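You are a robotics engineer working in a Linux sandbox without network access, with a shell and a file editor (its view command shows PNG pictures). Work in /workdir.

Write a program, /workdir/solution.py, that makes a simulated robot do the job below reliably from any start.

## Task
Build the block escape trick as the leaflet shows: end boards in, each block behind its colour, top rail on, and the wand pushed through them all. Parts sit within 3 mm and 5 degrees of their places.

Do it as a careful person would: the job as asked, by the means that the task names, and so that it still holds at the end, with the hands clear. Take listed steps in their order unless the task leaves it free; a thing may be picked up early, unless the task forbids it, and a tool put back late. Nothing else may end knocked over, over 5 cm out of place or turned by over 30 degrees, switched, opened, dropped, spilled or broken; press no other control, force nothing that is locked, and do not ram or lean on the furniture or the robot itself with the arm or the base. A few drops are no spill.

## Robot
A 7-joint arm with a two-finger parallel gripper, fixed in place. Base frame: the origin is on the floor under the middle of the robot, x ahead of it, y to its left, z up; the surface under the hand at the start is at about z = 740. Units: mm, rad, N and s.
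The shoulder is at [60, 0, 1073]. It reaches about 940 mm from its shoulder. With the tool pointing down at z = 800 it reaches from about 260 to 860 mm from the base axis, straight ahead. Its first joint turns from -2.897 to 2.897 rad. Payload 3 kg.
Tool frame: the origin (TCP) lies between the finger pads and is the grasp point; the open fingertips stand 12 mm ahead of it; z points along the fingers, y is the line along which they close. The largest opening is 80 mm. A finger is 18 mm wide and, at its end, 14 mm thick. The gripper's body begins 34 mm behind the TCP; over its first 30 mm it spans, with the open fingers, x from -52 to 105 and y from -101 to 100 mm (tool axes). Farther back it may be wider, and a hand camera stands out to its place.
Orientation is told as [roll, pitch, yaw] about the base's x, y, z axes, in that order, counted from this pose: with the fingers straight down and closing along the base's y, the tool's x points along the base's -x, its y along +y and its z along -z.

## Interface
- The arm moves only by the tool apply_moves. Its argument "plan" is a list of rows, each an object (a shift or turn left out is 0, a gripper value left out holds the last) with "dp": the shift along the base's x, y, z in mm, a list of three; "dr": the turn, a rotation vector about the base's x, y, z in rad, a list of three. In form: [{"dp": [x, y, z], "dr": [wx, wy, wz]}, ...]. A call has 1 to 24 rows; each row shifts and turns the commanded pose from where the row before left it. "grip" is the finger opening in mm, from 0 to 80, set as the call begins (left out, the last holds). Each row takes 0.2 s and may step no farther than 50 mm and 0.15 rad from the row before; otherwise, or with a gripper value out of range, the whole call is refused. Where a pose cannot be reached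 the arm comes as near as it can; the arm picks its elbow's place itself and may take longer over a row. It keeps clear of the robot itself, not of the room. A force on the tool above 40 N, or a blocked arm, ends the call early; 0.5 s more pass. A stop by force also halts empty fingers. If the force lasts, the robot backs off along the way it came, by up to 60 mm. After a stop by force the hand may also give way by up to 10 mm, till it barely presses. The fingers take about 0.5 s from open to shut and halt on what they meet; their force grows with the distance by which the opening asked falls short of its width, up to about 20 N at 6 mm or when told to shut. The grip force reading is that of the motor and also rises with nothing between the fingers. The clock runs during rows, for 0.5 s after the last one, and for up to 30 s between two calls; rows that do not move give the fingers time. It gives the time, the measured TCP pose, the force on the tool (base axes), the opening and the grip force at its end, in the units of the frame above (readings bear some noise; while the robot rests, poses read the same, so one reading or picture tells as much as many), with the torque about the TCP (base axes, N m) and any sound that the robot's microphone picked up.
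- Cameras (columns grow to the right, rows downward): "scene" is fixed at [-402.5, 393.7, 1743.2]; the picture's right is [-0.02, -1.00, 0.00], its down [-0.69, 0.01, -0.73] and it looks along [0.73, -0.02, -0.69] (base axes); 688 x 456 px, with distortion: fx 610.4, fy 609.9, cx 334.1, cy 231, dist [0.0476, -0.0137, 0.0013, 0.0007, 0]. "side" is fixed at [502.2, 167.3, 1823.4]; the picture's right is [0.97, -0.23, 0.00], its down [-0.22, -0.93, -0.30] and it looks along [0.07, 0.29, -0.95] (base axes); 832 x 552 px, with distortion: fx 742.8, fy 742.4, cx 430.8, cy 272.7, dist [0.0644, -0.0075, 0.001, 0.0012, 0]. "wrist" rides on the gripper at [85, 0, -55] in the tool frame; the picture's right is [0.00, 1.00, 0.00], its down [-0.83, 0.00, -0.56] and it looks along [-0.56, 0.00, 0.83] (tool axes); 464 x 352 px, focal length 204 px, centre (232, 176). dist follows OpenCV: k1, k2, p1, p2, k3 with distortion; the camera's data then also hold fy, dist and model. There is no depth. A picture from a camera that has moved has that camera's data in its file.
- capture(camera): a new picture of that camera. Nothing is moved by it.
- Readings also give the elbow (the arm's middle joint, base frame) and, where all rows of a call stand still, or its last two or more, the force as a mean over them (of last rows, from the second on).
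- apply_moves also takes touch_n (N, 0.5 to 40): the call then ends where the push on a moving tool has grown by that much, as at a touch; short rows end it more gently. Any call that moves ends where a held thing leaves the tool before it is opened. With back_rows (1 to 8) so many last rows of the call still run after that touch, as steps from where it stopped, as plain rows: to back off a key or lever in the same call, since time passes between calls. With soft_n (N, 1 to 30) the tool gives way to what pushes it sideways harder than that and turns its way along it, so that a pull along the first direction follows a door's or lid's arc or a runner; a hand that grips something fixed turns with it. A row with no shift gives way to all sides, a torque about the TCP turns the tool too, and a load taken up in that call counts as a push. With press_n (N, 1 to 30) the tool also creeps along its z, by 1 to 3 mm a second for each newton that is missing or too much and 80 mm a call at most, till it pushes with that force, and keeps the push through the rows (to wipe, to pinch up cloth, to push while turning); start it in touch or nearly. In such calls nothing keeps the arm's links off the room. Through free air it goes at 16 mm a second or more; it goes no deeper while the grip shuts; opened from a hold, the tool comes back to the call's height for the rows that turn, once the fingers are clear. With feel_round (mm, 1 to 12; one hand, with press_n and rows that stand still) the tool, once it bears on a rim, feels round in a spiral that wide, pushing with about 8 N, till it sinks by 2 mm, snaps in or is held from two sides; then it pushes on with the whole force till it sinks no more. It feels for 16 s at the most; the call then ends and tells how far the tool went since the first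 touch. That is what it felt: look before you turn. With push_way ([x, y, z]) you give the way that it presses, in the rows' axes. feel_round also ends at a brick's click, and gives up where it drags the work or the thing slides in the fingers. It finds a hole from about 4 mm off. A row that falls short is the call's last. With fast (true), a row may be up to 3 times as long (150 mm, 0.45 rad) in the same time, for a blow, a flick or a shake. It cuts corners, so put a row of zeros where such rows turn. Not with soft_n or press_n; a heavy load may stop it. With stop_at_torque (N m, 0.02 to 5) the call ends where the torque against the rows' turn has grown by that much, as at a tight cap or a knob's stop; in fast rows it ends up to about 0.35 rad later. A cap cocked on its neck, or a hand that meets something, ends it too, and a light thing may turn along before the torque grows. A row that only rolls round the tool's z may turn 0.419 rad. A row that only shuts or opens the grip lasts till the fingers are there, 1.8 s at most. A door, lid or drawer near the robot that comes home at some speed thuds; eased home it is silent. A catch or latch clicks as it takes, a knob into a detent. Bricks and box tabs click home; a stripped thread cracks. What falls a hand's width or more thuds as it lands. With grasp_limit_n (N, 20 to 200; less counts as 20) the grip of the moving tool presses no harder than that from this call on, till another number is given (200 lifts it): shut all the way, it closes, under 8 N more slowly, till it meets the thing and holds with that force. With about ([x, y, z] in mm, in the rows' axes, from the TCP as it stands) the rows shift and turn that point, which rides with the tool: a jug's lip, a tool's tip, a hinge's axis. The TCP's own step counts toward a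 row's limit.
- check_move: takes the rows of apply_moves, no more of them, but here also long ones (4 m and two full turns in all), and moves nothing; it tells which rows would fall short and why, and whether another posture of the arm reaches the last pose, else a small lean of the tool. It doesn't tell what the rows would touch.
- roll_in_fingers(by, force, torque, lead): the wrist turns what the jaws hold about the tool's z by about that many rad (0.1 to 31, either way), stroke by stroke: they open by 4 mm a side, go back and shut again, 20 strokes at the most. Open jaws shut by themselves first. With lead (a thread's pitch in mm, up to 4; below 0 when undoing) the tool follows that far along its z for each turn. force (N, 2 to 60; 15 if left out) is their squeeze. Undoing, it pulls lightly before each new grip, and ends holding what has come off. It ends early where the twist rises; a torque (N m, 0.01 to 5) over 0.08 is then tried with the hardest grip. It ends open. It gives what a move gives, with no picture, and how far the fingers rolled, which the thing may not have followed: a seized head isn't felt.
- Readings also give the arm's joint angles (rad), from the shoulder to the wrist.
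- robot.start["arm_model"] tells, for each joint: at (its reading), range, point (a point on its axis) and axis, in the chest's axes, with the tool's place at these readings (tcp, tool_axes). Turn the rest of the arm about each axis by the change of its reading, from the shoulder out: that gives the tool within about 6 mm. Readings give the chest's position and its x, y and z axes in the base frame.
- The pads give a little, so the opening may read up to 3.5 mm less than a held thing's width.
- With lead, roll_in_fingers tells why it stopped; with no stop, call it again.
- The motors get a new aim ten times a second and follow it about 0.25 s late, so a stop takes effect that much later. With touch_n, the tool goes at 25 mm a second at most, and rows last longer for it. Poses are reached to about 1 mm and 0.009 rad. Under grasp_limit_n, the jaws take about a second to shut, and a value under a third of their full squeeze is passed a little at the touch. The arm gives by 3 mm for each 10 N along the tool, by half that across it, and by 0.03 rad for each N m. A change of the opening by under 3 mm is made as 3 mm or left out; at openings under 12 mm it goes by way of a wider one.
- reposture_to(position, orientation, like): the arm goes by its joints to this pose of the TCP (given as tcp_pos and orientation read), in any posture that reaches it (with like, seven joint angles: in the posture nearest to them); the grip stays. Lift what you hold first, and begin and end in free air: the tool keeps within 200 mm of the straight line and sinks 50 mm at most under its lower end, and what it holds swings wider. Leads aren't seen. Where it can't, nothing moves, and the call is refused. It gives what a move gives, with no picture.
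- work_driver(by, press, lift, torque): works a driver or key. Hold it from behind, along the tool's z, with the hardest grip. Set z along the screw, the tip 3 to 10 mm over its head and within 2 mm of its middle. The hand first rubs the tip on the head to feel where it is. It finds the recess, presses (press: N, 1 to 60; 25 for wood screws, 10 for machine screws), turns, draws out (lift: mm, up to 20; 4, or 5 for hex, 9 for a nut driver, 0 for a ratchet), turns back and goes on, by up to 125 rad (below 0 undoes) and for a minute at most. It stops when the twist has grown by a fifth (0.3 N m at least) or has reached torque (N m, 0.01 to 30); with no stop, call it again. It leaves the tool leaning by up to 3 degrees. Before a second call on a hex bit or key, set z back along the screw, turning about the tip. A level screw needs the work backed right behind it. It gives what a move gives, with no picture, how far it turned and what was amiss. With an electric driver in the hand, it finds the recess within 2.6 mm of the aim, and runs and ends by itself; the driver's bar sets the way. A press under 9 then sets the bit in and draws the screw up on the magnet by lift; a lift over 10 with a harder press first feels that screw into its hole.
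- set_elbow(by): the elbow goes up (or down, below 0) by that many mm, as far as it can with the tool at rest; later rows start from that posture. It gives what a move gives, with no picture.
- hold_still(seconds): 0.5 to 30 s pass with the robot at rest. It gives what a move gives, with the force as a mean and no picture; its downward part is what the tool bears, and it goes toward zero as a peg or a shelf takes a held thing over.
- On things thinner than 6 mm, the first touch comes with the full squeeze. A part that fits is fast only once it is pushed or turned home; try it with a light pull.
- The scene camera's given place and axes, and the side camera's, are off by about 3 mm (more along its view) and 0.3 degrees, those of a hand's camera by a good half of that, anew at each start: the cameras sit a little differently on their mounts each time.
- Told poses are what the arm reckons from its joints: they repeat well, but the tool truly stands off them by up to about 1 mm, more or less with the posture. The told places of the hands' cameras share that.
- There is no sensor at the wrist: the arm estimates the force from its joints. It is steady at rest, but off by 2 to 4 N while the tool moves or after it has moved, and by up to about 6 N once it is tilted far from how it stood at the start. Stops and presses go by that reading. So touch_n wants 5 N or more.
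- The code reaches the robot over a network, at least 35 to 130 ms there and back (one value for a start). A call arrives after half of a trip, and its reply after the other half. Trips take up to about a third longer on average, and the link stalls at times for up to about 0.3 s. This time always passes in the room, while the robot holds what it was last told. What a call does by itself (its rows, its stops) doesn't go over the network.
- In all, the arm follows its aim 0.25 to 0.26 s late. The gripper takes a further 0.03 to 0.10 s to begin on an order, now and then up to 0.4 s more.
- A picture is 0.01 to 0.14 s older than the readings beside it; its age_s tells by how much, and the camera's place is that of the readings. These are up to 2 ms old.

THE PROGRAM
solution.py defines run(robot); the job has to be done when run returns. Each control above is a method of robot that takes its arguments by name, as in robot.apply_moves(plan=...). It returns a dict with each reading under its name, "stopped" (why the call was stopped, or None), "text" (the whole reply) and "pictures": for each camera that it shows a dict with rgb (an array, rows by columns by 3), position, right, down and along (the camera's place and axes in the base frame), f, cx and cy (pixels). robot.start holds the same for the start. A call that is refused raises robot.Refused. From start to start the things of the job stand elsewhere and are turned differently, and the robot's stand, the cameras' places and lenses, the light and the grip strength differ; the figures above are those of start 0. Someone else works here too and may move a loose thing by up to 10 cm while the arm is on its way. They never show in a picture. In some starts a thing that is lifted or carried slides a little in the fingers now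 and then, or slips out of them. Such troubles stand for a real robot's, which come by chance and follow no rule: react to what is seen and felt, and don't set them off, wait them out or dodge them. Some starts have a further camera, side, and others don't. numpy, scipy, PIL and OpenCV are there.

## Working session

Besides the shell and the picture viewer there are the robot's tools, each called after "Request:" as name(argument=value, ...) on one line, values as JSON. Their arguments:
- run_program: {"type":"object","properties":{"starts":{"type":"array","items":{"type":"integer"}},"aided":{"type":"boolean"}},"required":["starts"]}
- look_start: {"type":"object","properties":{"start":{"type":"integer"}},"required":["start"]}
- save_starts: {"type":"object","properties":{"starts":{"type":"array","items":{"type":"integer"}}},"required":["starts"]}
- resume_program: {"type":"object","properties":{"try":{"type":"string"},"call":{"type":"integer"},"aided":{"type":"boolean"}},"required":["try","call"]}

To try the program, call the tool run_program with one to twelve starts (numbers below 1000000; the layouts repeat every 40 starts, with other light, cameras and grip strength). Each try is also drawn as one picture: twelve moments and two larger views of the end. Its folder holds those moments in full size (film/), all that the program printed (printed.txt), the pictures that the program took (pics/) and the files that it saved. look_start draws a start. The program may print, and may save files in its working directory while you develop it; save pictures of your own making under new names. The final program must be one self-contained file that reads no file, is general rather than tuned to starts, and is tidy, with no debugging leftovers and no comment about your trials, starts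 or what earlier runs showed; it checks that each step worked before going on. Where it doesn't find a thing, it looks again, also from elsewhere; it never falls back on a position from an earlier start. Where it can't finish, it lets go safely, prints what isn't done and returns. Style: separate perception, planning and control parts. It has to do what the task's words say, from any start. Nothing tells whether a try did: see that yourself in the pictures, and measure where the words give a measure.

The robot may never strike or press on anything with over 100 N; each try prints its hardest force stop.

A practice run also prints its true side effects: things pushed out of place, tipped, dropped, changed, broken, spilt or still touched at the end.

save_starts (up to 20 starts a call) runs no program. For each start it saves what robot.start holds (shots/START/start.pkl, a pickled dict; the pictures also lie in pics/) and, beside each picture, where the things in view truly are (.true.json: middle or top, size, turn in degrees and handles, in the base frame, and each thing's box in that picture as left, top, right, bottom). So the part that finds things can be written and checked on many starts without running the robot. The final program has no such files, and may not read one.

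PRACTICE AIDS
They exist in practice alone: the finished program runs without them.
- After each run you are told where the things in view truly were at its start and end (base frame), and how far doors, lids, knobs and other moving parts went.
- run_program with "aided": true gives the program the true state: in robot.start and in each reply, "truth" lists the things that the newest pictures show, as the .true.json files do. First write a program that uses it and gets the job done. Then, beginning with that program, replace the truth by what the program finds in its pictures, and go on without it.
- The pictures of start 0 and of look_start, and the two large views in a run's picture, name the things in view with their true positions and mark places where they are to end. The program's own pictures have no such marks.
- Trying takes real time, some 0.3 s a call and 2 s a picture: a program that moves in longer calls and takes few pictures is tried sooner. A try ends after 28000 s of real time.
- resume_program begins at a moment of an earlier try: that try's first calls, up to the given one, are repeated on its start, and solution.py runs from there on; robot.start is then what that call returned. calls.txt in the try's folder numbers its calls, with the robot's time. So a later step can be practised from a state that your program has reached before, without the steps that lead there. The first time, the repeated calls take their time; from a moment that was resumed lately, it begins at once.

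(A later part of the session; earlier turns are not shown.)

```bash
cd /workdir && wc -l src/*.py && cat build.sh && cat src/10_geometry.py src/15_shapes.py
```

```text
  179 src/10_geometry.py
  238 src/15_shapes.py
  333 src/20_perception.py
  273 src/25_scene.py
  453 src/30_planning.py
  447 src/40_control.py
 1923 total
#!/bin/bash
cd /workdir
python3 - "$@" <<'P'
import sys, glob
parts=[open(f).read().strip('\n') for f in sorted(glob.glob('src/*.py'))]
open('dev/sol.py','w').write('\n\n\n'.join(parts)+'\n')
parts+=[open(f).read().strip('\n') for f in sys.argv[1:]]
open('solution.py','w').write('\n\n\n'.join(parts)+'\n')
P
python3 -m py_compile solution.py
"""Builds the block escape trick: end boards, blocks, top rail, wand.

Geometry    poses, boxes, and the shapes of the parts and of the hand
Perception  finds things in pictures and fits their shapes to the edges seen
Planning    chooses grasps, places, viewpoints and paths that are clear and within reach
Control     moves the arm, and runs and checks the steps of the job

Lengths are in mm, angles in rad; a pose is a 4 x 4 matrix in the base frame.
"""
import contextlib
import functools
import itertools

import cv2
import numpy as np
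from scipy.spatial.transform import Rotation


# ======================================================================================
# Geometry
# ======================================================================================

X, Y, Z = np.eye(3)
DEG = np.pi / 180
TABLE = 740.0


def unit(v):
    return v / np.maximum(np.linalg.norm(v, axis=-1, keepdims=True), 1e-9)


def wrap(angle, period=2 * np.pi):
    return (angle + period / 2) % period - period / 2


def shift(x=0.0, y=0.0, z=0.0):
    pose = np.eye(4)
    pose[:3, 3] = x, y, z
    return pose


def turn(rotation_vector):
    pose = np.eye(4)
    pose[:3, :3] = cv2.Rodrigues(np.asarray(rotation_vector, float))[0]
    return pose


def upright(x, y, z, yaw):
    return shift(x, y, z) @ turn(Z * yaw)


def frame(x_axis, y_axis, z_axis, origin):
    pose = np.eye(4)
    pose[:3] = np.column_stack([x_axis, y_axis, z_axis, origin])
    return pose


def inverse(pose):
    return np.linalg.inv(pose)


def carry(pose, points):
    return np.asarray(points, float) @ pose[:3, :3].T + pose[:3, 3]


def yaw_of(pose):
    return np.arctan2(pose[1, 0], pose[0, 0])


def difference(start, end):
    """The shift and the rotation vector, in base axes, that lead from one pose to another."""
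    return end[:3, 3] - start[:3, 3], Rotation.from_matrix(end[:3, :3] @ start[:3, :3].T).as_rotvec()


def displaced(pose, move, spin):
    """The pose, shifted and turned about its own origin."""
    result = turn(spin) @ pose
    result[:3, 3] = pose[:3, 3] + move
    return result


def apart(a, b):
    """The distance and the angle between two poses."""
    move, spin = difference(a, b)
    return np.linalg.norm(move), np.linalg.norm(spin)


class Boxes:
    """A set of oriented boxes."""

    def __init__(self, poses=(), halves=()):
        self.poses = np.reshape(poses, (-1, 4, 4)).astype(float)
        self.halves = np.reshape(halves, (-1, 3)).astype(float)

    @staticmethod
    def spanning(*spans):
        """Boxes given as (x0, x1, y0, y1, z0, z1)."""
        spans = np.reshape(spans, (-1, 3, 2))
        return Boxes([shift(*s.mean(1)) for s in spans], np.ptp(spans, axis=2) / 2)

    @staticmethod
    def rod(x0, x1, radius):
        """A round bar along x, as an octagon."""
        slab = Boxes.spanning((x0, x1, -radius, radius, -0.4 * radius, 0.4 * radius))
        return sum((slab.at(turn(X * k * np.pi / 4)) for k in range(4)), Boxes())

    def __add__(self, other):
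        return Boxes(np.concatenate([self.poses, other.poses]), np.concatenate([self.halves, other.halves]))

    def at(self, pose):
        return Boxes(pose @ self.poses, self.halves)

    def grown(self, margin):
        return Boxes(self.poses, np.maximum(self.halves + margin, 0.01))

    def corners(self):
        signs = np.array(list(itertools.product((-1, 1), repeat=3)))
        local = signs * self.halves[:, None]
        return (local @ self.poses[:, :3, :3].transpose(0, 2, 1) + self.poses[:, None, :3, 3]).reshape(-1, 3)

    def hide(self, points, eye):
        """Which of the points cannot be seen from the eye."""
        axes, centres = self.poses[:, :3, :3], self.poses[:, None, :3, 3]
        origin, ray = (points - centres) @ axes, (eye - points) @ axes
        ray[np.abs(ray) < 1e-9] = 1e-9
        a, b = (-self.halves[:, None] - origin) / ray, (self.halves[:, None] - origin) / ray
        enter, leave = np.minimum(a, b).max(2), np.maximum(a, b).min(2)
        return ((enter < leave) & (leave > 0) & (enter < 1)).any(0)

    def clearance(self, poses, others, far=30.0):
        """For these boxes at each of the poses, the gap to the others, up to far."""
        poses = np.reshape(poses, (-1, 4, 4))
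        result = np.full(len(poses), far, np.float32)
        into_others = inverse(others.poses)[:, :3].astype(np.float32)
        own_halves, other_halves = self.halves.T.astype(np.float32), others.halves.T.astype(np.float32)
        reach = np.linalg.norm(own_halves, axis=0)[:, None] + np.float32(far)
        for first in range(0, len(poses), 400):
            mine = (poses[first:first + 400, None] @ self.poses).astype(np.float32)
            offsets = np.array([mine[..., 3] @ into_others[:, axis].T for axis in range(3)])
            outside = np.maximum(np.abs(offsets) - other_halves[:, None, None], 0)
            n, m, k = np.nonzero((outside * outside).sum(0) < reach ** 2)
            axes = np.ascontiguousarray((into_others[k, :, :3] @ mine[n, m, :3, :3]).T)
            np.minimum.at(result, first + n, separation(axes, offsets[:, n, m, k], own_halves[:, m], other_halves[:, k]))
        return result


def separation(axes, offset, a, b):
    """The widest gap along any separating axis between boxes of halves a, given in the frames of boxes of halves b."""
    size, one, two = np.abs(axes), [1, 2, 0], [2, 0, 1]
    along_a = np.abs((axes * offset).sum(1)) - a - (size * b).sum(1)
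    along_b = np.abs(offset) - b - (size * a[:, None]).sum(0)
    across = (np.abs(offset[two] * axes[:, one] - offset[one] * axes[:, two]) - b[one] * size[:, two] - b[two] * size[:, one]
              - a[one, None] * size[two] - a[two, None] * size[one] - 0.01) / np.sqrt(np.maximum(1 - axes * axes, 1e-6))
    return np.maximum(np.maximum(along_a, along_b).max(0), across.max((0, 1)))


# The hand, in the tool frame.
TOOL_DOWN = np.diag([-1.0, 1.0, -1.0, 1.0])
CAMERA_TILT = np.arcsin(0.563)
CAMERA_MOUNT = frame(Y, [-np.cos(CAMERA_TILT), 0, -np.sin(CAMERA_TILT)],
                     [-np.sin(CAMERA_TILT), 0, np.cos(CAMERA_TILT)], [85, 0, -55])
PALM = Boxes.spanning((-28, 28, -101, 101, -100, -36))
HAND_BODY = (PALM + Boxes.spanning((-52, 0, -40, 40, -100, -44), (28, 80, -15, 15, -110, -66),
                                   (-55, 55, -55, 55, -290, -100))
             + Boxes.spanning((-22, 22, -14, 14, -34, -5)).at(CAMERA_MOUNT))
MAX_GAP = 80.0


def fingers(gap, wider=0.0):
    """The fingers at an opening, or all the room that they take between it and a wider one."""
    g, h = gap / 2, (gap + wider) / 2
    one = Boxes.spanning((-9, 9, g, h + 14, -9, 12), (-10.5, 10.5, g + 2, h + 20, -19, -9),
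                         (-10.5, 10.5, g + 5, h + 27, -36, -19))
    return one + one.at(turn(Z * np.pi))


def tool_pose(position, yaw, pitch=0.0, roll=0.0):
    """A pose of the tool; a pitch above 0 raises the camera's side."""
    return shift(*position) @ turn(Z * yaw) @ turn(Y * pitch) @ turn(X * roll) @ TOOL_DOWN
# What a camera sees of a thing is told by samples: points on its edges, and spots of known colour.
# A sample has a worth where just one of its two faces is seen (outline), and one where both are (crease).
SAMPLE = np.dtype([('point', 'f4', 3), ('tangent', 'f4', 3), ('face', 'f4', 3), ('other', 'f4', 3),
                   ('radius', 'f4'), ('outline', 'f4'), ('crease', 'f4')])


def samples(points, tangent, face, other, radius=0.0, outline=1.0, crease=0.5):
    result = np.zeros(len(points), SAMPLE)
    result['point'] = points - radius * (np.asarray(face) + other)
    for key, value in zip(SAMPLE.names[1:], (tangent, face, other, radius, outline, crease)):
        result[key] = value
    return result


def line(start, end, step, *faces, **kind):
    count = max(2, round(np.linalg.norm(end - start) / step))
    shares = (np.arange(count)[:, None] + 0.7) / (count + 0.4)
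    return samples(start + shares * (end - start), unit(end - start), *faces, **kind)


def ring(centre, face, radius, count, rounding=0.0):
    """A circle on a face or, with a rounding, the end of a rod."""
    angles = (np.arange(count)[:, None] + 0.5) * 2 * np.pi / count
    out = np.cos(angles) * Y + np.sin(angles) * np.cross(face, Y)
    return samples(centre + radius * out, np.cross(face, out), face, out if rounding else face, rounding,
                   crease=0.0 if rounding else 1.0)


def rectangle(length, width, x=0.0):
    return np.array([(-1, -1), (1, -1), (1, 1), (-1, 1)]) * (length / 2, width / 2) + (x, 0)


def sides(polygon):
    """The sides of a polygon as (start, end, normal); the normals point out if it runs anticlockwise."""
    corners = np.column_stack([polygon, np.zeros(len(polygon))])
    return [(a, b, np.cross(unit(b - a), Z)) for a, b in zip(corners, np.roll(corners, -1, 0))]


def rim(polygon, z, step, face=Z, **kind):
    return np.concatenate([line(a + Z * z, b + Z * z, step, face, out, **kind) for a, b, out in sides(polygon)])


def border(polygon, z, step, face=Z):
    """A rim that counts only while its face is seen."""
    return np.concatenate([line(a + Z * z, b + Z * z, step, face, face, crease=1.0) for a, b, _ in sides(polygon)])


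def prism(polygon, height, step, radius=1.0):
    walls = sides(polygon)
    edges = [rim(polygon, way * height / 2, step, way * Z, radius=radius) for way in (-1, 1)]
    for (_, corner, out), (_, _, next_out) in zip(walls, walls[1:] + walls[:1]):
        convex = float(np.cross(out, next_out)[2] > 0)
        edges.append(line(corner - Z * height / 2, corner + Z * height / 2, step, out, next_out,
                          radius=radius * convex, outline=convex))
    return np.concatenate(edges)


def spots(xs, ys, zs, face=Z, worth=1.0):
    return samples(np.array(list(itertools.product(xs, ys, zs)), float), 0, face, face, crease=worth)


def halo(edges, distance):
    """Spots just outside the outline, where the thing's own colour speaks against it."""
    points = edges['point'] + distance * (edges['face'] + edges['other'])
    return samples(points, 0, edges['face'], edges['other'], outline=-1.0, crease=0.0)


def placed(group, pose):
    group = group.copy()
    group['point'] = carry(pose, group['point'])
    for key in ('tangent', 'face', 'other'):
        group[key] = group[key] @ pose[:3, :3].T
    return group


class Shape:
    """A kind of thing.

    solids bound it; edges and colours are its samples, and telling weighs the colours against the edges.
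    It looks the same after half a turn about each of the flips, and lies still when turned by one of the rests.
    Its lookalikes are the changes of pose that leave most of its edges where they were.
    It is searched for on a grid of that step, and counts as seen from the least rating on.
    """

    def __init__(self, solids, edges, colours, step, least, flips=(Z,), rests=(0 * Z,), telling=0.5):
        self.solids, self.step, self.least = solids, step, least
        self.edges = np.concatenate(edges)
        self.colours = {name: np.concatenate(groups) for name, groups in colours.items()}
        self.colour_worth = telling * len(self.edges) / sum(map(len, self.colours.values()))
        self.symmetries = [np.eye(4)] + [turn(axis * np.pi) for axis in flips]
        self.rests = [shift(z=-solids.at(turn(r)).corners()[:, 2].min()) @ turn(r) for r in rests]
        self.radius = np.linalg.norm(solids.corners(), axis=1).max()
        self.lookalikes = [np.eye(4)]

    def nearest(self, pose, other):
        """Of the poses that symmetry makes the same as this one, that which is turned most like the other."""
        return max((pose @ symmetry for symmetry in self.symmetries), key=lambda p: np.sum(p[:3, :3] * other[:3, :3]))

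    def distance(self, pose, other):
        return apart(self.nearest(pose, other), other)


def joined(members, step, least):
    """One shape made of several, given with their poses, less the samples that are hidden from most sides."""
    solids = sum((shape.solids.at(pose) for shape, pose in members), Boxes())
    eyes = [300 * np.array([np.cos(side), np.sin(side), 1.3]) for side in np.arange(8) * np.pi / 4]

    def exposed(group, pose):
        group = placed(group, pose)
        return group[np.mean([solids.grown(-0.6).hide(group['point'], eye) for eye in eyes], axis=0) < 0.7]

    colours = {}
    for shape, pose in members:
        for colour, group in shape.colours.items():
            colours.setdefault(colour, []).append(exposed(group, pose))
    return Shape(solids, [exposed(shape.edges, pose) for shape, pose in members], colours, step, least, flips=(), telling=1.0)


QUARTER = np.pi / 2
CUBE, PITCH = 32.0, 36.0
POCKET_X = (np.arange(6) - 2.5) * PITCH
SLOT_X, DOT_Y, PLINTH_TOP = 117.5, -33.0, 15.0
SHOULDER_Z = 14.5
WAND_END, WAND_RADIUS, WAND_BAND = 147.0, 6.0, 112.0

# How high the parts sit in the plinth's frame.
BLOCK_Z, BOARD_Z = PLINTH_TOP + 11, PLINTH_TOP + 16
RAIL_Z, WAND_Z = BOARD_Z + SHOULDER_Z + 6.2, BLOCK_Z - 1


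def bore(centre, length):
    """The chamfered mouths of a hole for the wand."""
    return np.concatenate([ring(centre + way * X * (length / 2 - depth), way * X, radius, count)
                           for way in (-1, 1) for radius, depth, count in ((6.9, 1.4, 18), (8.4, 0, 8))])


def block_shape(colour):
    edges = prism(rectangle(CUBE, CUBE), CUBE, 4)
    faces = [placed(spots((-10, 10), (-10, 10), [CUBE / 2]), turn(r * QUARTER)) for r in (0 * X, X, 2 * X, -X, Y, -Y)]
    shape = Shape(Boxes([shift()], [CUBE / 2] * 3), [edges, bore(0 * X, CUBE)],
                  {colour: faces + [halo(prism(rectangle(CUBE, CUBE), CUBE, 16), 6)]}, step=8, least=0.22,
                  flips=(X, Y, Z), rests=(0 * Z, Y * QUARTER), telling=2.5)
    shape.symmetries += [symmetry @ turn(X * QUARTER) for symmetry in shape.symmetries]
    shape.lookalikes += [turn(Y * QUARTER), turn(Z * QUARTER)]
    return shape


def board_shape():
    half = [(22, -28.5), (22, SHOULDER_Z), (10, SHOULDER_Z), (10, 28.5)]
    edges = placed(prism(np.array(half + [(-y, z) for y, z in half[::-1]]), 12, 4, 1.4), frame(Y, Z, X, (0, 0, 0)))
    faces = [spots([0], (-16, 16), [SHOULDER_Z]), spots([0], (-5, 5), [28.5])]
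    for way in (-1, 1):
        faces += [spots([6 * way], (-15, 15), (-20, -5, 9), way * X), spots([6 * way], [0], [20], way * X),
                  spots([0], [22 * way], (-18, -4, 9), way * Y)]
    return Shape(Boxes.spanning((-6, 6, -22, 22, -28.5, SHOULDER_Z), (-6, 6, -10, 10, SHOULDER_Z, 28.5)),
                 [edges, bore(Z * (BLOCK_Z - BOARD_Z), 12)], {'oak': faces}, step=5, least=0.15,
                 rests=(0 * Z, Y * QUARTER, X * QUARTER), telling=0.3)


def rail_shape():
    edges = prism(rectangle(268, 38), 12, 7)
    mortises = [border(rectangle(14, 22, x), way * 6, 3, way * Z) for x in (-SLOT_X, SLOT_X) for way in (-1, 1)]
    along = np.linspace(-100, 100, 8)
    faces = [spots(along, (-10, 10), [6 * way], way * Z) for way in (-1, 1)]
    faces += [spots(along, [19 * way], [0], way * Y) for way in (-1, 1)]
    return Shape(Boxes.spanning((-134, 134, -19, 19, -6, 6)), [edges] + mortises,
                 {'teak': faces + [halo(edges[3::8], 7)]}, step=8, least=0.3, flips=(X, Y, Z), rests=(0 * Z, X * QUARTER))


def wand_shape():
    r = WAND_RADIUS
    edges = [line(r * (a + b) - X * (WAND_END - r), r * (a + b) + X * (WAND_END - r), 6, a, b, radius=r, crease=0.0)
             for a in (Y, -Y) for b in (Z, -Z)]
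    for way in (-1, 1):
        band = ring(way * X * WAND_BAND, X, r, 16)
        band['face'] = band['other'] = unit(band['point'] * (0, 1, 1))
        edges += [band, ring(way * X * WAND_END, way * X, r, 32, rounding=4.7)]

    def core(xs, ys=(0,), worth=1.0):
        return [spots(end * np.array(xs), ys, [0], way * Z, worth) for way in (-1, 1) for end in (-1, 1)]

    colours = {'black': core(np.linspace(7, 105, 8), worth=1.5), 'white': core([130], (-16, 16), -1.5),
               'ivory': core(np.linspace(116, 144, 8), worth=1.5) + core((151, 154), worth=-1.5)}
    shape = Shape(Boxes.rod(-WAND_END, WAND_END, r), edges, colours, step=7, least=0.22)
    shape.symmetries = [flip @ turn(X * roll * DEG) for flip in shape.symmetries for roll in range(0, 360, 10)]
    return shape


def plinth_shape(dots=('vivid',) * 6):
    top = rim(rectangle(274, 94), PLINTH_TOP, 10, radius=1.6)
    edges = [top, rim(rectangle(214.6, 34.6)[::-1], PLINTH_TOP, 9, radius=1.0)]
    edges += [rim(rectangle(14.6, 46.6, x)[::-1], PLINTH_TOP, 5, radius=1.0) for x in (-SLOT_X, SLOT_X)]
    edges += [ring(np.array([x, DOT_Y, PLINTH_TOP + 0.2]), Z, 7.9, 14) for x in POCKET_X]
    wood = [spots(np.linspace(-125, 125, 8), [33], [PLINTH_TOP]), spots((-122, 122), [-35], [PLINTH_TOP]),
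            spots(POCKET_X, [0], [PLINTH_TOP]), halo(top[2::5], 14)]
    colours = {'walnut': wood}
    for x, colour in zip(POCKET_X, dots):
        colours.setdefault(colour, []).append(spots([x], [DOT_Y], [PLINTH_TOP], worth=3.0))
    shape = Shape(Boxes.spanning((-140, 140, -50, 50, -15, PLINTH_TOP)), edges, colours, step=16, least=0.3, flips=())
    shape.lookalikes = [shift(x) @ turn(Z * angle) for x in (0, -PITCH, PITCH) for angle in (0, np.pi)]
    return shape


def tray_shape(length, width, felt, *fittings):
    """A shallow tray; its origin is on the table."""
    x, y, wall, height = length / 2, width / 2, 6, 12.5
    solids = Boxes.spanning((-x, x, -y, y, 0, 6), (-x, wall - x, -y, y, 0, height), (x - wall, x, -y, y, 0, height),
                            (-x, x, -y, wall - y, 0, height), (-x, x, y - wall, y, 0, height), *fittings)
    outer = rim(rectangle(length, width), height, 12)
    floor = spots(np.linspace(18 - x, x - 18, 6), np.linspace(15 - y, y - 15, 5), [6])
    return Shape(solids, [outer, border(rectangle(length - 2 * wall, width - 2 * wall), height, 12)],
                 {felt: [floor, halo(outer[1::4], 8)]}, step=20, least=0.25)


def basket_shape():
    """The washing basket with its load; its origin is on the table."""
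    outer = rim(rectangle(300, 230), 85, 14)
    outer = outer[(np.abs(outer['point'][:, :2]) < (125, 90)).any(1)]
    lip = halo(outer[::2], -5)
    return Shape(Boxes.spanning((-150, 150, -115, 115, 0, 85), (-130, 130, -95, 95, 85, 148)), [outer],
                 {'grey': [samples(lip['point'] + 5 * Z, 0, Z, Z, crease=1.0), halo(outer[1::3], 12)],
                  'red': [spots((-50, 0, 50), (-35, 35), [70])]}, step=30, least=0.35)


def leaflet_shape():
    """The leaflet on its stand; its origin is on the table, under the middle of its lower edge."""
    sheet = turn(X * 63 * DEG) @ shift(y=148.5)
    outer = rim(rectangle(420, 297), 0, 16)
    paper = [spots(np.linspace(-195, 195, 7), np.linspace(-135, 135, 6), [0]), halo(outer[2::4], 18)]
    return Shape(Boxes.spanning((-210, 210, -148.5, 148.5, -3, 0)).at(sheet) + Boxes.spanning((-210, 210, 70, 193, 0, 135)),
                 [placed(outer, sheet)], {'white': [placed(group, sheet) for group in paper]}, step=40, least=0.4, flips=())


BLOCKS = {colour: block_shape(colour) for colour in ('yellow', 'red', 'green', 'blue', 'orange', 'purple')}
BOARD, RAIL, WAND, PLINTH = board_shape(), rail_shape(), wand_shape(), plinth_shape()
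BLOCK_TRAY = tray_shape(220, 215, 'grey')
WAND_TRAY = tray_shape(320, 115, 'baize', (-91, -79, -45, 45, 6, 16), (79, 91, -45, 45, 6, 16))
BASKET, LEAFLET = basket_shape(), leaflet_shape()
```

```bash
cd /workdir && cat src/30_planning.py
```

```text
# ======================================================================================
# Planning
# ======================================================================================

SHOULDER = np.array([60.0, 0.0])
COLUMN = (Boxes.rod(TABLE, 930, 82) + Boxes.rod(930, 1250, 135)).at(shift(*SHOULDER) @ turn(-Y * QUARTER))
ROOM = COLUMN + Boxes.spanning((-1500, 1500, -1500, 1500, TABLE - 100, TABLE), (-400, 60, -100, 100, TABLE, 1250))
STANDOFF, LIFT, RELEASE = 70.0, 45.0, 9.0
CRUISE, SURVEY_CLEAR = TABLE + 125, TABLE + 335
MOST_LEAN = 57 * DEG


def polar(poses):
    """Poses of the tool as radius, azimuth, height, yaw against the azimuth, pitch and roll."""
    out = poses[..., :2, 3] - SHOULDER
    azimuth = np.arctan2(out[..., 1], out[..., 0])
    axes = poses @ TOOL_DOWN
    twist = wrap(np.arctan2(axes[..., 1, 0], axes[..., 0, 0]) - azimuth - 45 * DEG) + 45 * DEG
    pitch, roll = -np.arcsin(np.clip(axes[..., 2, 0], -1, 1)), np.arctan2(axes[..., 2, 1], axes[..., 2, 2])
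    return np.stack([np.linalg.norm(out, axis=-1), azimuth, poses[..., 2, 3], twist, pitch, roll], -1)


def from_polar(rows):
    return np.array([tool_pose([*(SHOULDER + radius * np.array([np.cos(azimuth), np.sin(azimuth)])), z],
                               azimuth + twist, pitch, roll) for radius, azimuth, z, twist, pitch, roll in rows])


def moved(poses, offsets):
    result = np.array(poses)
    result[..., :3, 3] += offsets
    return result


def lean(tools):
    return np.arccos(np.clip(-tools[..., 2, 2], -1, 1))


def effort(starts, goals):
    """A small cost of going from poses to others, by which a plan that is under way is kept."""
    change = np.abs(polar(goals) - polar(starts))
    return 0.1 * change[..., 3] + 0.5 * (change @ (1, 600, 1, 100, 100, 100) > 25)


def outward(point):
    """The azimuth of a point as seen from the shoulder."""
    return np.arctan2(*(point[:2] - SHOULDER)[::-1])


def heading_of(picture):
    """The azimuth of the place on the table that a fixed camera looks at."""
    eye, along = np.array(picture['position']), np.array(picture['along'])
    return np.arctan2(*(eye + along * (TABLE - eye[2]) / along[2])[1::-1])


def survey_sweeps(heading):
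    """Poses from which the camera looks straight down from high up: a first sweep, and two for a second look."""
    def pose(azimuth, radius):
        azimuth = heading + azimuth * DEG
        tool = tool_pose((0, 0, 0), azimuth + QUARTER, CAMERA_TILT)
        return moved(tool, (radius * np.cos(azimuth), radius * np.sin(azimuth), 1170) - (tool @ CAMERA_MOUNT)[:3, 3])

    return [[pose(azimuth, radius) for azimuth in azimuths]
            for radius, azimuths in ((650, (-32, -5, 22, 48)), (560, (62, 35, 8, -19)), (690, (-50, -20, 10, 40)))]


class Reach:
    """The arm's kinematics, with its elbow up."""

    def __init__(self, model, chest, home):
        self.points, self.axes = carry(chest, model['point']), unit(np.array(model['axis']) @ chest[:3, :3].T)
        self.home, self.at = home, np.array(model['at'])
        self.low, self.high = np.array(model['range']).T
        self.low[3], self.high[3], self.low[5] = 0.72, 3.0, 0.1

    def forward(self, angles):
        poses = np.tile(np.eye(4), (len(angles), 1, 1))
        axes, points = [], []
        for axis, point, change in zip(self.axes, self.points, (angles - self.at).T):
            axes.append(poses[:, :3, :3] @ axis)
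            points.append(poses[:, :3, :3] @ point + poses[:, :3, 3])
            link = np.tile(np.eye(4), (len(angles), 1, 1))
            link[:, :3, :3] = Rotation.from_rotvec(np.outer(change, axis)).as_matrix()
            link[:, :3, 3] = point - link[:, :3, :3] @ point
            poses = poses @ link
        poses = poses @ self.home
        return poses, np.concatenate([np.cross(axes, poses[:, :3, 3] - points) / 300, axes], 2).transpose(1, 2, 0)

    def margin(self, goals):
        """How far the joints stay from their limits at these poses; below 0 where one is out of reach."""
        change = polar(goals) - polar(self.home)
        angles = np.tile([self.at[0], 0.3, 0, 1.9, 0, 0.9, self.at[6]], (len(goals), 1))
        angles[:, 0] += change[:, 1]
        angles[:, 6] -= change[:, 3]
        for _ in range(14):
            poses, jacobian = self.forward(angles)
            jacobian[:, :, 2] = 0
            turns = Rotation.from_matrix(goals[:, :3, :3] @ poses[:, :3, :3].transpose(0, 2, 1)).as_rotvec()
            miss = np.hstack([(goals - poses)[:, :3, 3] / 300, turns])
            across = jacobian.transpose(0, 2, 1)
            step = (across @ np.linalg.solve(jacobian @ across + 1e-3 * np.eye(6), miss[..., None]))[..., 0]
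            angles += step / np.maximum(1, 2 * np.abs(step).max(1, keepdims=True))
            angles[:, 3] = np.maximum(angles[:, 3], 0.6)
        margin = np.minimum(angles - self.low, self.high - angles).min(1)
        return np.where(np.linalg.norm(miss, axis=1) < 0.005, margin, -1.0)


GRASP = np.dtype([('pose', 'f8', (4, 4)), ('width', 'f8'), ('cost', 'f8')])


def both_ways(*amounts):
    return sorted({way * amount for amount in amounts for way in (-1, 1)})


def pinches(axis, width, point, depths, cost=0.0, pitches=(0, 10, 20, 35, 45)):
    """Poses of the tool in a part's frame that close along an axis; depths tell how far the TCP stays back."""
    square = np.roll(axis, 1)
    angles = sorted({(quarter + pitch) % 360 for quarter in (0, 90, 180, 270) for pitch in both_ways(*pitches)})
    found = []
    for angle, way, (depth, extra) in itertools.product(angles, (-1, 1), depths.items()):
        ahead = turn(axis * angle * DEG)[:3, :3] @ square
        found.append((frame(np.cross(way * axis, ahead), way * axis, ahead, point) @ shift(z=-depth), width, cost + extra))
    return np.array(found, GRASP)


def rolled(grasps, roll):
    """The grasps, turned about the part's length by so many degrees."""
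    grasps = grasps.copy()
    grasps['pose'] = turn(X * roll * DEG) @ grasps['pose']
    return grasps


def clear_of(shape, grasps):
    grasps = np.concatenate(grasps)
    return grasps[HAND_BODY.clearance(grasps['pose'], shape.solids) > 5]


def block_grasps(shape):
    depths = {6: 0.0, 9: 0.6, 3: 0.6}
    return clear_of(shape, [pinches(axis, CUBE, 0 * X, depths, cost) for axis, cost in ((X, 1.5), (Y, 0), (Z, 0))])


def board_grasps():
    return clear_of(BOARD, [pinches(X, 12, 7 * Z, {2: 0.0, 6: 0.5}), pinches(Y, 44, 3 * Z, {3: 1.0, 8: 1.3})])


def rail_grasps():
    """The rail is best held near its middle, with the camera over a mortise; a grasp across its edges adds reach."""
    groups = []
    for x, roll in itertools.product(both_ways(0, 30, 50, 64, 108, 120), both_ways(0, 4, 8, 11, 13, 15)):
        depths = {4: 0.0, 6.5: 0.5} if not roll else {5: 0.0, 8: 0.8}
        group = pinches(Y, 38 + 0.15 * abs(roll), x * X, depths, 0.4 * abs(roll) + 2 * bool(roll), (0, 10, 20, 30))
        towards = x * np.sign(group['pose'][:, 0, 0])
        group['cost'] += (abs(x) / 66) ** 3 + 1.5 * (towards < 45)
        groups.append(rolled(group[np.abs(group['pose'][:, 2, 2]) > 0.75], roll))
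    return clear_of(RAIL, groups)


def wand_grasps(offsets, rolls, depths, price):
    groups = [pinches(Y, 12, x * X, depths, price * x ** 2, (0, 10, 20, 30)) for x in both_ways(*offsets)]
    return clear_of(WAND, [rolled(group[group['pose'][:, 2, 2] < -0.8], roll) for group in groups for roll in rolls])


GRASPS = {BOARD: board_grasps(), RAIL: rail_grasps(), **{shape: block_grasps(shape) for shape in BLOCKS.values()},
          WAND: wand_grasps((5, 30, 60, 110), both_ways(0, 10, 20, 30), {4: 0.0, 7.5: 1.0}, 80 ** -2)}
PUSHING_GRASPS = wand_grasps((30, 60, 90, 115, 130, 139, 143, 146), both_ways(0, 5, 10, 20), {4: 0.0, 7.5: 0.6}, 0)


class Load:
    """A thing in the hand, and the grasp that holds it."""

    def __init__(self, thing, grasp):
        self.thing, self.grasp = thing, grasp.copy()

    def allow_for(self, error):
        """Takes in that part of the tool's error in grasping which the closing fingers do not take out."""
        move, spin = difference(np.eye(4), error)
        self.grasp['pose'] = self.grasp['pose'] @ shift(move[0], 0, move[2]) @ turn(Y * spin[1])

    def pose(self, tool):
        return tool @ inverse(self.grasp['pose'])

    def solids(self):
        return self.thing.shape.solids.at(self.pose(np.eye(4)))


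def body(gap, load):
    """The hand and what it holds, in the tool frame."""
    hand = HAND_BODY + fingers(gap)
    return hand + load.solids() if load else hand


class Place:
    """Where a part is to be let go: a pose in the frame of an anchor, or of the base without one.

    The part comes in straight from hover mm back, and is between the walls that take it for the last entry mm.
    It may stop short by the leeway.
    """

    def __init__(self, anchor, local, hover, entry, leeway=2.2, back=Z, cost=0.0):
        self.anchor, self.local, self.local_back = anchor, local, back
        self.hover, self.entry, self.leeway, self.cost, self.misses = hover, entry, leeway, cost, 0

    @property
    def pose(self):
        return self.anchor.pose @ self.local if self.anchor else self.local

    @property
    def back(self):
        return self.anchor.pose[:3, :3] @ self.local_back if self.anchor else self.local_back


def assign_places(scene):
    """Gives each part its places on the plinth, and returns the parts in the leaflet's steps."""
    plinth = scene.plinth
    slots = [Place(plinth, shift(way * SLOT_X, 0, BOARD_Z), hover=45, entry=12) for way in (-1, 1)]
    for board in scene.boards:
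        board.places = slots
    for x, colour in zip(POCKET_X, scene.dots):
        scene.blocks[colour].places = [Place(plinth, shift(x, 0, BLOCK_Z), hover=48, entry=5)]
    scene.rail.places = [Place(plinth, shift(z=RAIL_Z), hover=28, entry=13.5)]
    scene.wand.places = [Place(plinth, shift(way * out, 0, BLOCK_Z), hover=SLOT_X + 28 + WAND_END - out,
                               entry=SLOT_X + 6 + WAND_END - out, leeway=30, back=way * X, cost=out / 40 - 0.5 * way)
                         for way in (-1, 1) for out in (93, 123, 153, 183)]
    blocks = list(scene.blocks.values())
    return [scene.boards, blocks[:3], blocks[3:], [scene.rail], [scene.wand]]


class Planner:
    def __init__(self, scene, reach):
        self.scene, self.reach = scene, reach
        self.failed = []

    def obstacles(self, *without):
        """The room and the things in it; those that are only roughly known are taken as larger."""
        rough = (self.scene.basket, self.scene.leaflet)
        bulky = sum((t.shape.solids.at(t.pose).grown(5) for t in rough if t.pose is not None), ROOM)
        return bulky + self.scene.solids(*rough, *without)

    def failures(self, poses):
        """How often the hand has failed to get to each of these poses."""
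        return sum((np.abs((poses - pose) * (60, 60, 60, 1)).max((-1, -2)) < 8 for pose in self.failed), np.zeros(poses.shape[:-2]))

    def strain(self, stops, widths, wider, obstacles):
        """How awkward each row of tool poses is, with the fingers wider by each of some amounts; infinite if it cannot be."""
        base = 2.5 * lean(stops[:, 0]) + 3 * lean(stops[:, 0]) ** 2 + 2.0 * self.failures(stops).max(1)
        cost = np.tile(base, (len(wider), 1))

        def charge(rows, chosen, measure, least, ample, price):
            chosen = chosen & np.isfinite(rows).any(0)
            if chosen.any():
                room = measure(stops[chosen].reshape(-1, 4, 4)).reshape(-1, stops.shape[1]).min(1)
                lack = np.maximum(ample - room, 0) / (ample - least)
                rows[:, chosen] += np.where(room < least, np.inf, price * (lack + 2 * lack ** 4))

        for (k, extra), width in itertools.product(enumerate(wider), np.unique(widths)):
            charge(cost[k:k + 1], widths == width, lambda poses: fingers(width, extra).clearance(poses, obstacles, 4.0), 0, 4, 1.2)
        charge(cost, True, lambda poses: HAND_BODY.clearance(poses, obstacles, 10.0), 1, 10, 1.2)
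        charge(cost, True, self.reach.margin, 0, 0.15, 0.6)
        return cost

    def picking(self, thing, pose, grasps):
        """The cost of each grasp on a thing that lies at a pose, and the best opening for it."""
        tools, wider = pose @ grasps['pose'], np.array([14, 9, 6])
        stops = np.stack([tools @ shift(z=-back) for back in (0, 25, STANDOFF)] + [moved(tools, LIFT * Z)], 1)
        costs = self.strain(stops, grasps['width'], wider, self.obstacles(thing)) + 0.1 * (14 - wider[:, None])
        return costs.min(0) + grasps['cost'], grasps['width'] + wider[costs.argmin(0)]

    def is_free(self, thing, place):
        scene, solids = self.scene, thing.shape.solids
        return (all(part.seat is not place for part in scene.seated())
                and solids.clearance(place.pose, scene.solids(thing, *scene.seated(), *scene.furniture))[0] > 0
                and solids.clearance(moved(place.pose, place.back * place.hover), self.obstacles(thing))[0] > 3)

    def placing(self, thing, places, grasps, grace=0.0):
        """For each grasp: the least cost of letting the thing go at one of the places, which, and the tool's pose."""
        obstacles, symmetries = self.obstacles(thing).grown(-grace), np.array(thing.shape.symmetries)
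        best, which, goals = np.full(len(grasps), np.inf), np.zeros(len(grasps), int), np.zeros((len(grasps), 4, 4))
        for index, place in enumerate(places):
            tools = place.pose @ symmetries[:, None] @ grasps['pose']
            way, grasp = np.nonzero(lean(tools) < (33 * DEG if thing.shape is WAND else MOST_LEAN))
            if not len(way) or not self.is_free(thing, place):
                continue
            tools = tools[way, grasp]
            hovers = moved(tools, place.back * place.hover)
            stops = np.stack([tools, (tools + hovers) / 2, hovers, moved(hovers, LIFT * Z), tools @ shift(z=-STANDOFF)], 1)
            cost = (self.strain(stops, grasps['width'][grasp], [RELEASE], obstacles)[0] + place.cost
                    + effort(thing.pose @ grasps['pose'][grasp], hovers))
            for k in np.nonzero(np.isfinite(cost))[0]:
                if cost[k] < best[grasp[k]]:
                    best[grasp[k]], which[grasp[k]], goals[grasp[k]] = cost[k], index, tools[k]
        return best, which, goals

    def good_grasps(self, thing, pose, grasps, hand):
        """Those of the grasps that can be made on the thing at a pose, the easiest first, with costs and openings."""
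        grasps = grasps[lean(pose @ grasps['pose']) < MOST_LEAN]
        cost, gaps = self.picking(thing, pose, grasps)
        cost += effort(hand, pose @ grasps['pose'] @ shift(z=-STANDOFF))
        order = np.argsort(cost)[:min(np.isfinite(cost).sum(), 240)]
        return grasps[order], cost[order], gaps[order]

    def grasp(self, thing, hand, direct=True, indirect=True):
        """The grasp and the opening by which to take a part to its place or, failing that, to a spare place."""
        grasps, cost, gaps = self.good_grasps(thing, thing.pose, GRASPS[thing.shape], hand)
        if direct and len(grasps):
            total = cost + self.placing(thing, thing.places, grasps)[0]
            if np.isfinite(total.min()):
                return grasps[total.argmin()], gaps[total.argmin()]
        spare = self.spare_place(thing, grasps, cost) if indirect and len(grasps) else None
        return spare and (grasps[spare[1]], gaps[spare[1]])

    def could_take(self, thing, hand, changes):
        """Whether the thing could be taken on its way, if some parts were at other poses, or at none."""
        before = {part: part.pose for part in changes}
        for part, pose in changes.items():
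            part.pose = pose
        chosen = self.grasp(thing, hand)
        for part, pose in before.items():
            part.pose = pose
        return bool(chosen)

    def hindrance(self, thing, hand, together=False):
        """A loose part that can be moved and that, alone or together with others, keeps the thing from its place."""
        parts = sorted(self.scene.loose(thing), key=lambda p: apart(p.pose, thing.pose)[0])
        for part in parts:
            if self.could_take(thing, hand, dict.fromkeys(parts if together else [part])) and self.grasp(part, hand, direct=False):
                return part
        return None

    def slides(self, part):
        """Ways to slide a part along with the shut fingers, as (cost, the part, the tool's first pose, the shift)."""
        solids, corners = part.shape.solids, part.shape.solids.at(part.pose).corners()
        low, high = corners[:, 2].min(), corners[:, 2].max()
        others, found = self.obstacles(part), []
        for angle, length in itertools.product(yaw_of(part.pose) + np.arange(16) * np.pi / 8, (20, 35)):
            way = np.array([np.cos(angle), np.sin(angle), 0])
            track = [moved(part.pose, way * share * length + 3 * Z) for share in (0.3, 0.6, 1)]
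            if solids.clearance(track, others).min() < -1:
                continue
            behind = part.pose[:3, 3] + way * ((corners - part.pose[:3, 3]) @ way).min()
            tips = shift(*(behind - 3 * way)[:2], low + 0.3 * (min(high - low, CUBE))) @ turn(Z * angle)
            tools = np.array([tips @ turn(Y * pitch * DEG) @ turn(Z * side * np.pi) @ shift(-9 * (1 - 2 * side), 0, 12) @ TOOL_DOWN
                              for pitch in (0, 15, 30) for side in (0, 1)])
            ends = moved(tools, way * (length + 3))
            stops = np.stack([tools, (tools + ends) / 2, ends, moved(tools, STANDOFF * Z), moved(ends, STANDOFF * Z)], 1)
            cost = self.strain(stops, np.zeros(len(tools)), [0], others)[0] - 0.3 * solids.clearance(track[-1], others, 3.0)
            found.append((cost.min() - length / 20, part, tools[cost.argmin()], way * length))
        return [slide for slide in found if np.isfinite(slide[0])]

    def slide(self, thing, hand):
        """A way to slide the thing, or a part next to it, so that the thing can then be taken."""
        near = [part for part in self.scene.loose() if part.shape.solids.clearance(part.pose, thing.shape.solids.at(thing.pose))[0] < 30]
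        for _, part, tool, way in sorted((slide for part in near for slide in self.slides(part)), key=lambda s: s[0])[:30]:
            if self.could_take(thing, hand, {part: moved(part.pose, way)}):
                return part, tool, way
        return None

    def spare_poses(self, thing):
        """Ways to set a thing down on bare table, those that are near and have room first."""
        shape, places = thing.shape, workplace(45)
        places = places[np.abs(np.linalg.norm(places - SHOULDER, axis=1) - 530) < 150]
        poses = resting_poses(shape, places[self.scene.bare_table(places, 50)], shape.radius / 4, shape.rests)
        ends = poses[:, None, :2, 3] + shape.solids.corners()[[0, 7]] @ poses[:, :2, :3].transpose(0, 2, 1)
        poses = poses[self.scene.bare_table(ends.reshape(-1, 2), 25).reshape(-1, 2).all(1)]
        room = shape.solids.clearance(poses, self.scene.solids(thing), 60.0)
        cost = np.linalg.norm(poses[:, :2, 3] - thing.pose[:2, 3], axis=1) - 6 * room
        return poses[[k for k in np.argsort(cost) if room[k] > 25]]

    def spare_place(self, thing, grasps, costs):
        """A place on the table from which the part can go on to its own, and which of the grasps serves it best."""
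        onward = GRASPS[thing.shape].copy()
        onward['cost'] += self.placing(thing, thing.places, onward)[0]
        onward = onward[np.argsort(onward['cost'])[:min(np.isfinite(onward['cost']).sum(), 80)]]
        poses = self.spare_poses(thing)
        poses = poses[(lean(poses[:, None] @ onward['pose']) < MOST_LEAN).any(1)]
        found = []
        for pose in poses[:90]:
            places = [Place(None, moved(pose, rise * Z), hover=LIFT, entry=0, leeway=8, cost=rise) for rise in (0, 4, 8, 12)]
            cost, which, _ = self.placing(thing, places, grasps)
            best = (costs + cost).argmin()
            if np.isfinite(cost[best]):
                usable = onward[lean(pose @ onward['pose']) < MOST_LEAN]
                total = (costs + cost)[best] + self.picking(thing, pose, usable)[0].min()
                found += [(total, places[which[best]], best)] if np.isfinite(total) else []
            if len(found) == 8:
                break
        return min(found, key=lambda f: f[0])[1:] if found else None

    def place(self, load, places):
        """At which of the places to let go of the load, and the tool's pose there; at need the fingers may graze."""
        for grace in (0.0, 1.0):
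            cost, which, goals = self.placing(load.thing, places, load.grasp[None], grace)
            if np.isfinite(cost[0]):
                return places[which[0]], goals[0]
        return None

    def stroke(self, wand, hand):
        """For the wand that is part way in: a grasp on its free end, the opening, and the shift to push it by."""
        way_home = -self.scene.wand_offset() * self.scene.plinth.pose[:3, 0]
        grasps, cost, gaps = self.good_grasps(wand, wand.pose, PUSHING_GRASPS, hand)
        options = []
        for share in np.linspace(1, 0.2, 5) if len(grasps) else ():
            tools = moved(wand.pose @ grasps['pose'], share * way_home)
            stops = np.stack([tools, moved(tools, -share * way_home / 2), tools @ shift(z=-STANDOFF)], 1)
            total = cost + self.strain(stops, grasps['width'], [RELEASE], self.obstacles(wand))[0]
            total += np.sqrt(1 - share) * (8 + 30 / np.linalg.norm(share * way_home))
            options += [(total.min(), total.argmin(), share)] if np.isfinite(total.min()) else []
        if not options:
            return None
        _, best, share = min(options)
        return grasps[best], gaps[best], share * way_home

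    def viewpoint(self, target, distance, yaw, slant, load):
        """A pose from which the camera sees the target well, about from that distance, side and slant."""
        options = np.array(list(itertools.product(np.arange(-170, 181, 10) * DEG, (-22, -10, 0, 12, 25), (1, 1.3, 1.7, 2.3))))
        towards = unit(np.array([-np.sin(25 * DEG), 0.5 if load else 0.0, np.cos(25 * DEG)]))
        tools = np.array([tool_pose(target, yaw + side, pitch * DEG)
                          @ shift(*(-CAMERA_MOUNT[:3, 3] - towards * distance * scale)) for side, pitch, scale in options])
        cost = np.abs(options[:, 0]) + 2 * np.abs((25 - options[:, 1]) * DEG - slant) + 2 * options[:, 2]
        cost += 2 * self.failures(tools)
        obstacles = self.obstacles(load and load.thing)
        tall = self.scene.solids(*self.scene.parts, self.scene.plinth, self.scene.block_tray, self.scene.wand_tray)
        cost += 3 * tall.hide((tools @ CAMERA_MOUNT)[:, :3, 3], np.asarray(target, float))
        fine = (body(MAX_GAP, load).clearance(tools, obstacles) > 20) & (self.reach.margin(tools) > 0.08)
        fine &= tools[:, 2, 3] > CRUISE - 25
        return tools[fine][cost[fine].argmin()] if fine.any() else None

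    def path(self, start, goal, gap, load):
        """Poses that lead from one to another, over and round the things between, or None."""
        a, b = polar(start), polar(goal)
        routes = [[a, b]] if apart(start, goal)[0] < 60 or min(a[2], b[2]) > CRUISE else []
        for rise, radii, steep in itertools.product((-30, 0, 40, 90, 160), ((0, 999), (400, 640), (400, 500)), (0, 70)):
            top = max(a[2], b[2], CRUISE + rise) + max(rise, 0) / 2
            out, back = ([end, [*end[:2], min(end[2] + steep, top), *end[3:]], [np.clip(end[0], *radii), end[1], top, *end[3:]]]
                         for end in (a, b))
            routes.append(out + back[::-1])
        obstacles, hand = self.obstacles(load and load.thing), body(gap, load)
        least = min(6, hand.clearance([start, goal], obstacles).min() - 1)
        rated = []
        for route in routes:
            rows = [a]
            for p, q in zip(np.array(route), np.array(route[1:])):
                run = np.linalg.norm((q - p)[:3] * (1, max(p[0], q[0]), 1))
                spin = np.linalg.norm([(q - p)[1] + (q - p)[3], *(q - p)[4:]])
                rows += list(np.linspace(p, q, int(np.ceil(max(run / 36, spin / 0.13))) + 1)[1:])
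            poses = from_polar(rows + [b] * (len(rows) == 1))
            room = hand.clearance(poses, obstacles, 28.0)
            if room.min() > least:
                low = np.maximum(CRUISE - poses[:, 2, 3], 0) / 30
                rated.append((len(poses) + low.sum() + 6 * (((28 - room) / 14) ** 2).sum(), poses))
        for _, poses in sorted(rated, key=lambda r: r[0]):
            if len(poses) < 3 or self.reach.margin(poses[1:-1]).min() > -0.02:
                return poses[1:]
        return None
```

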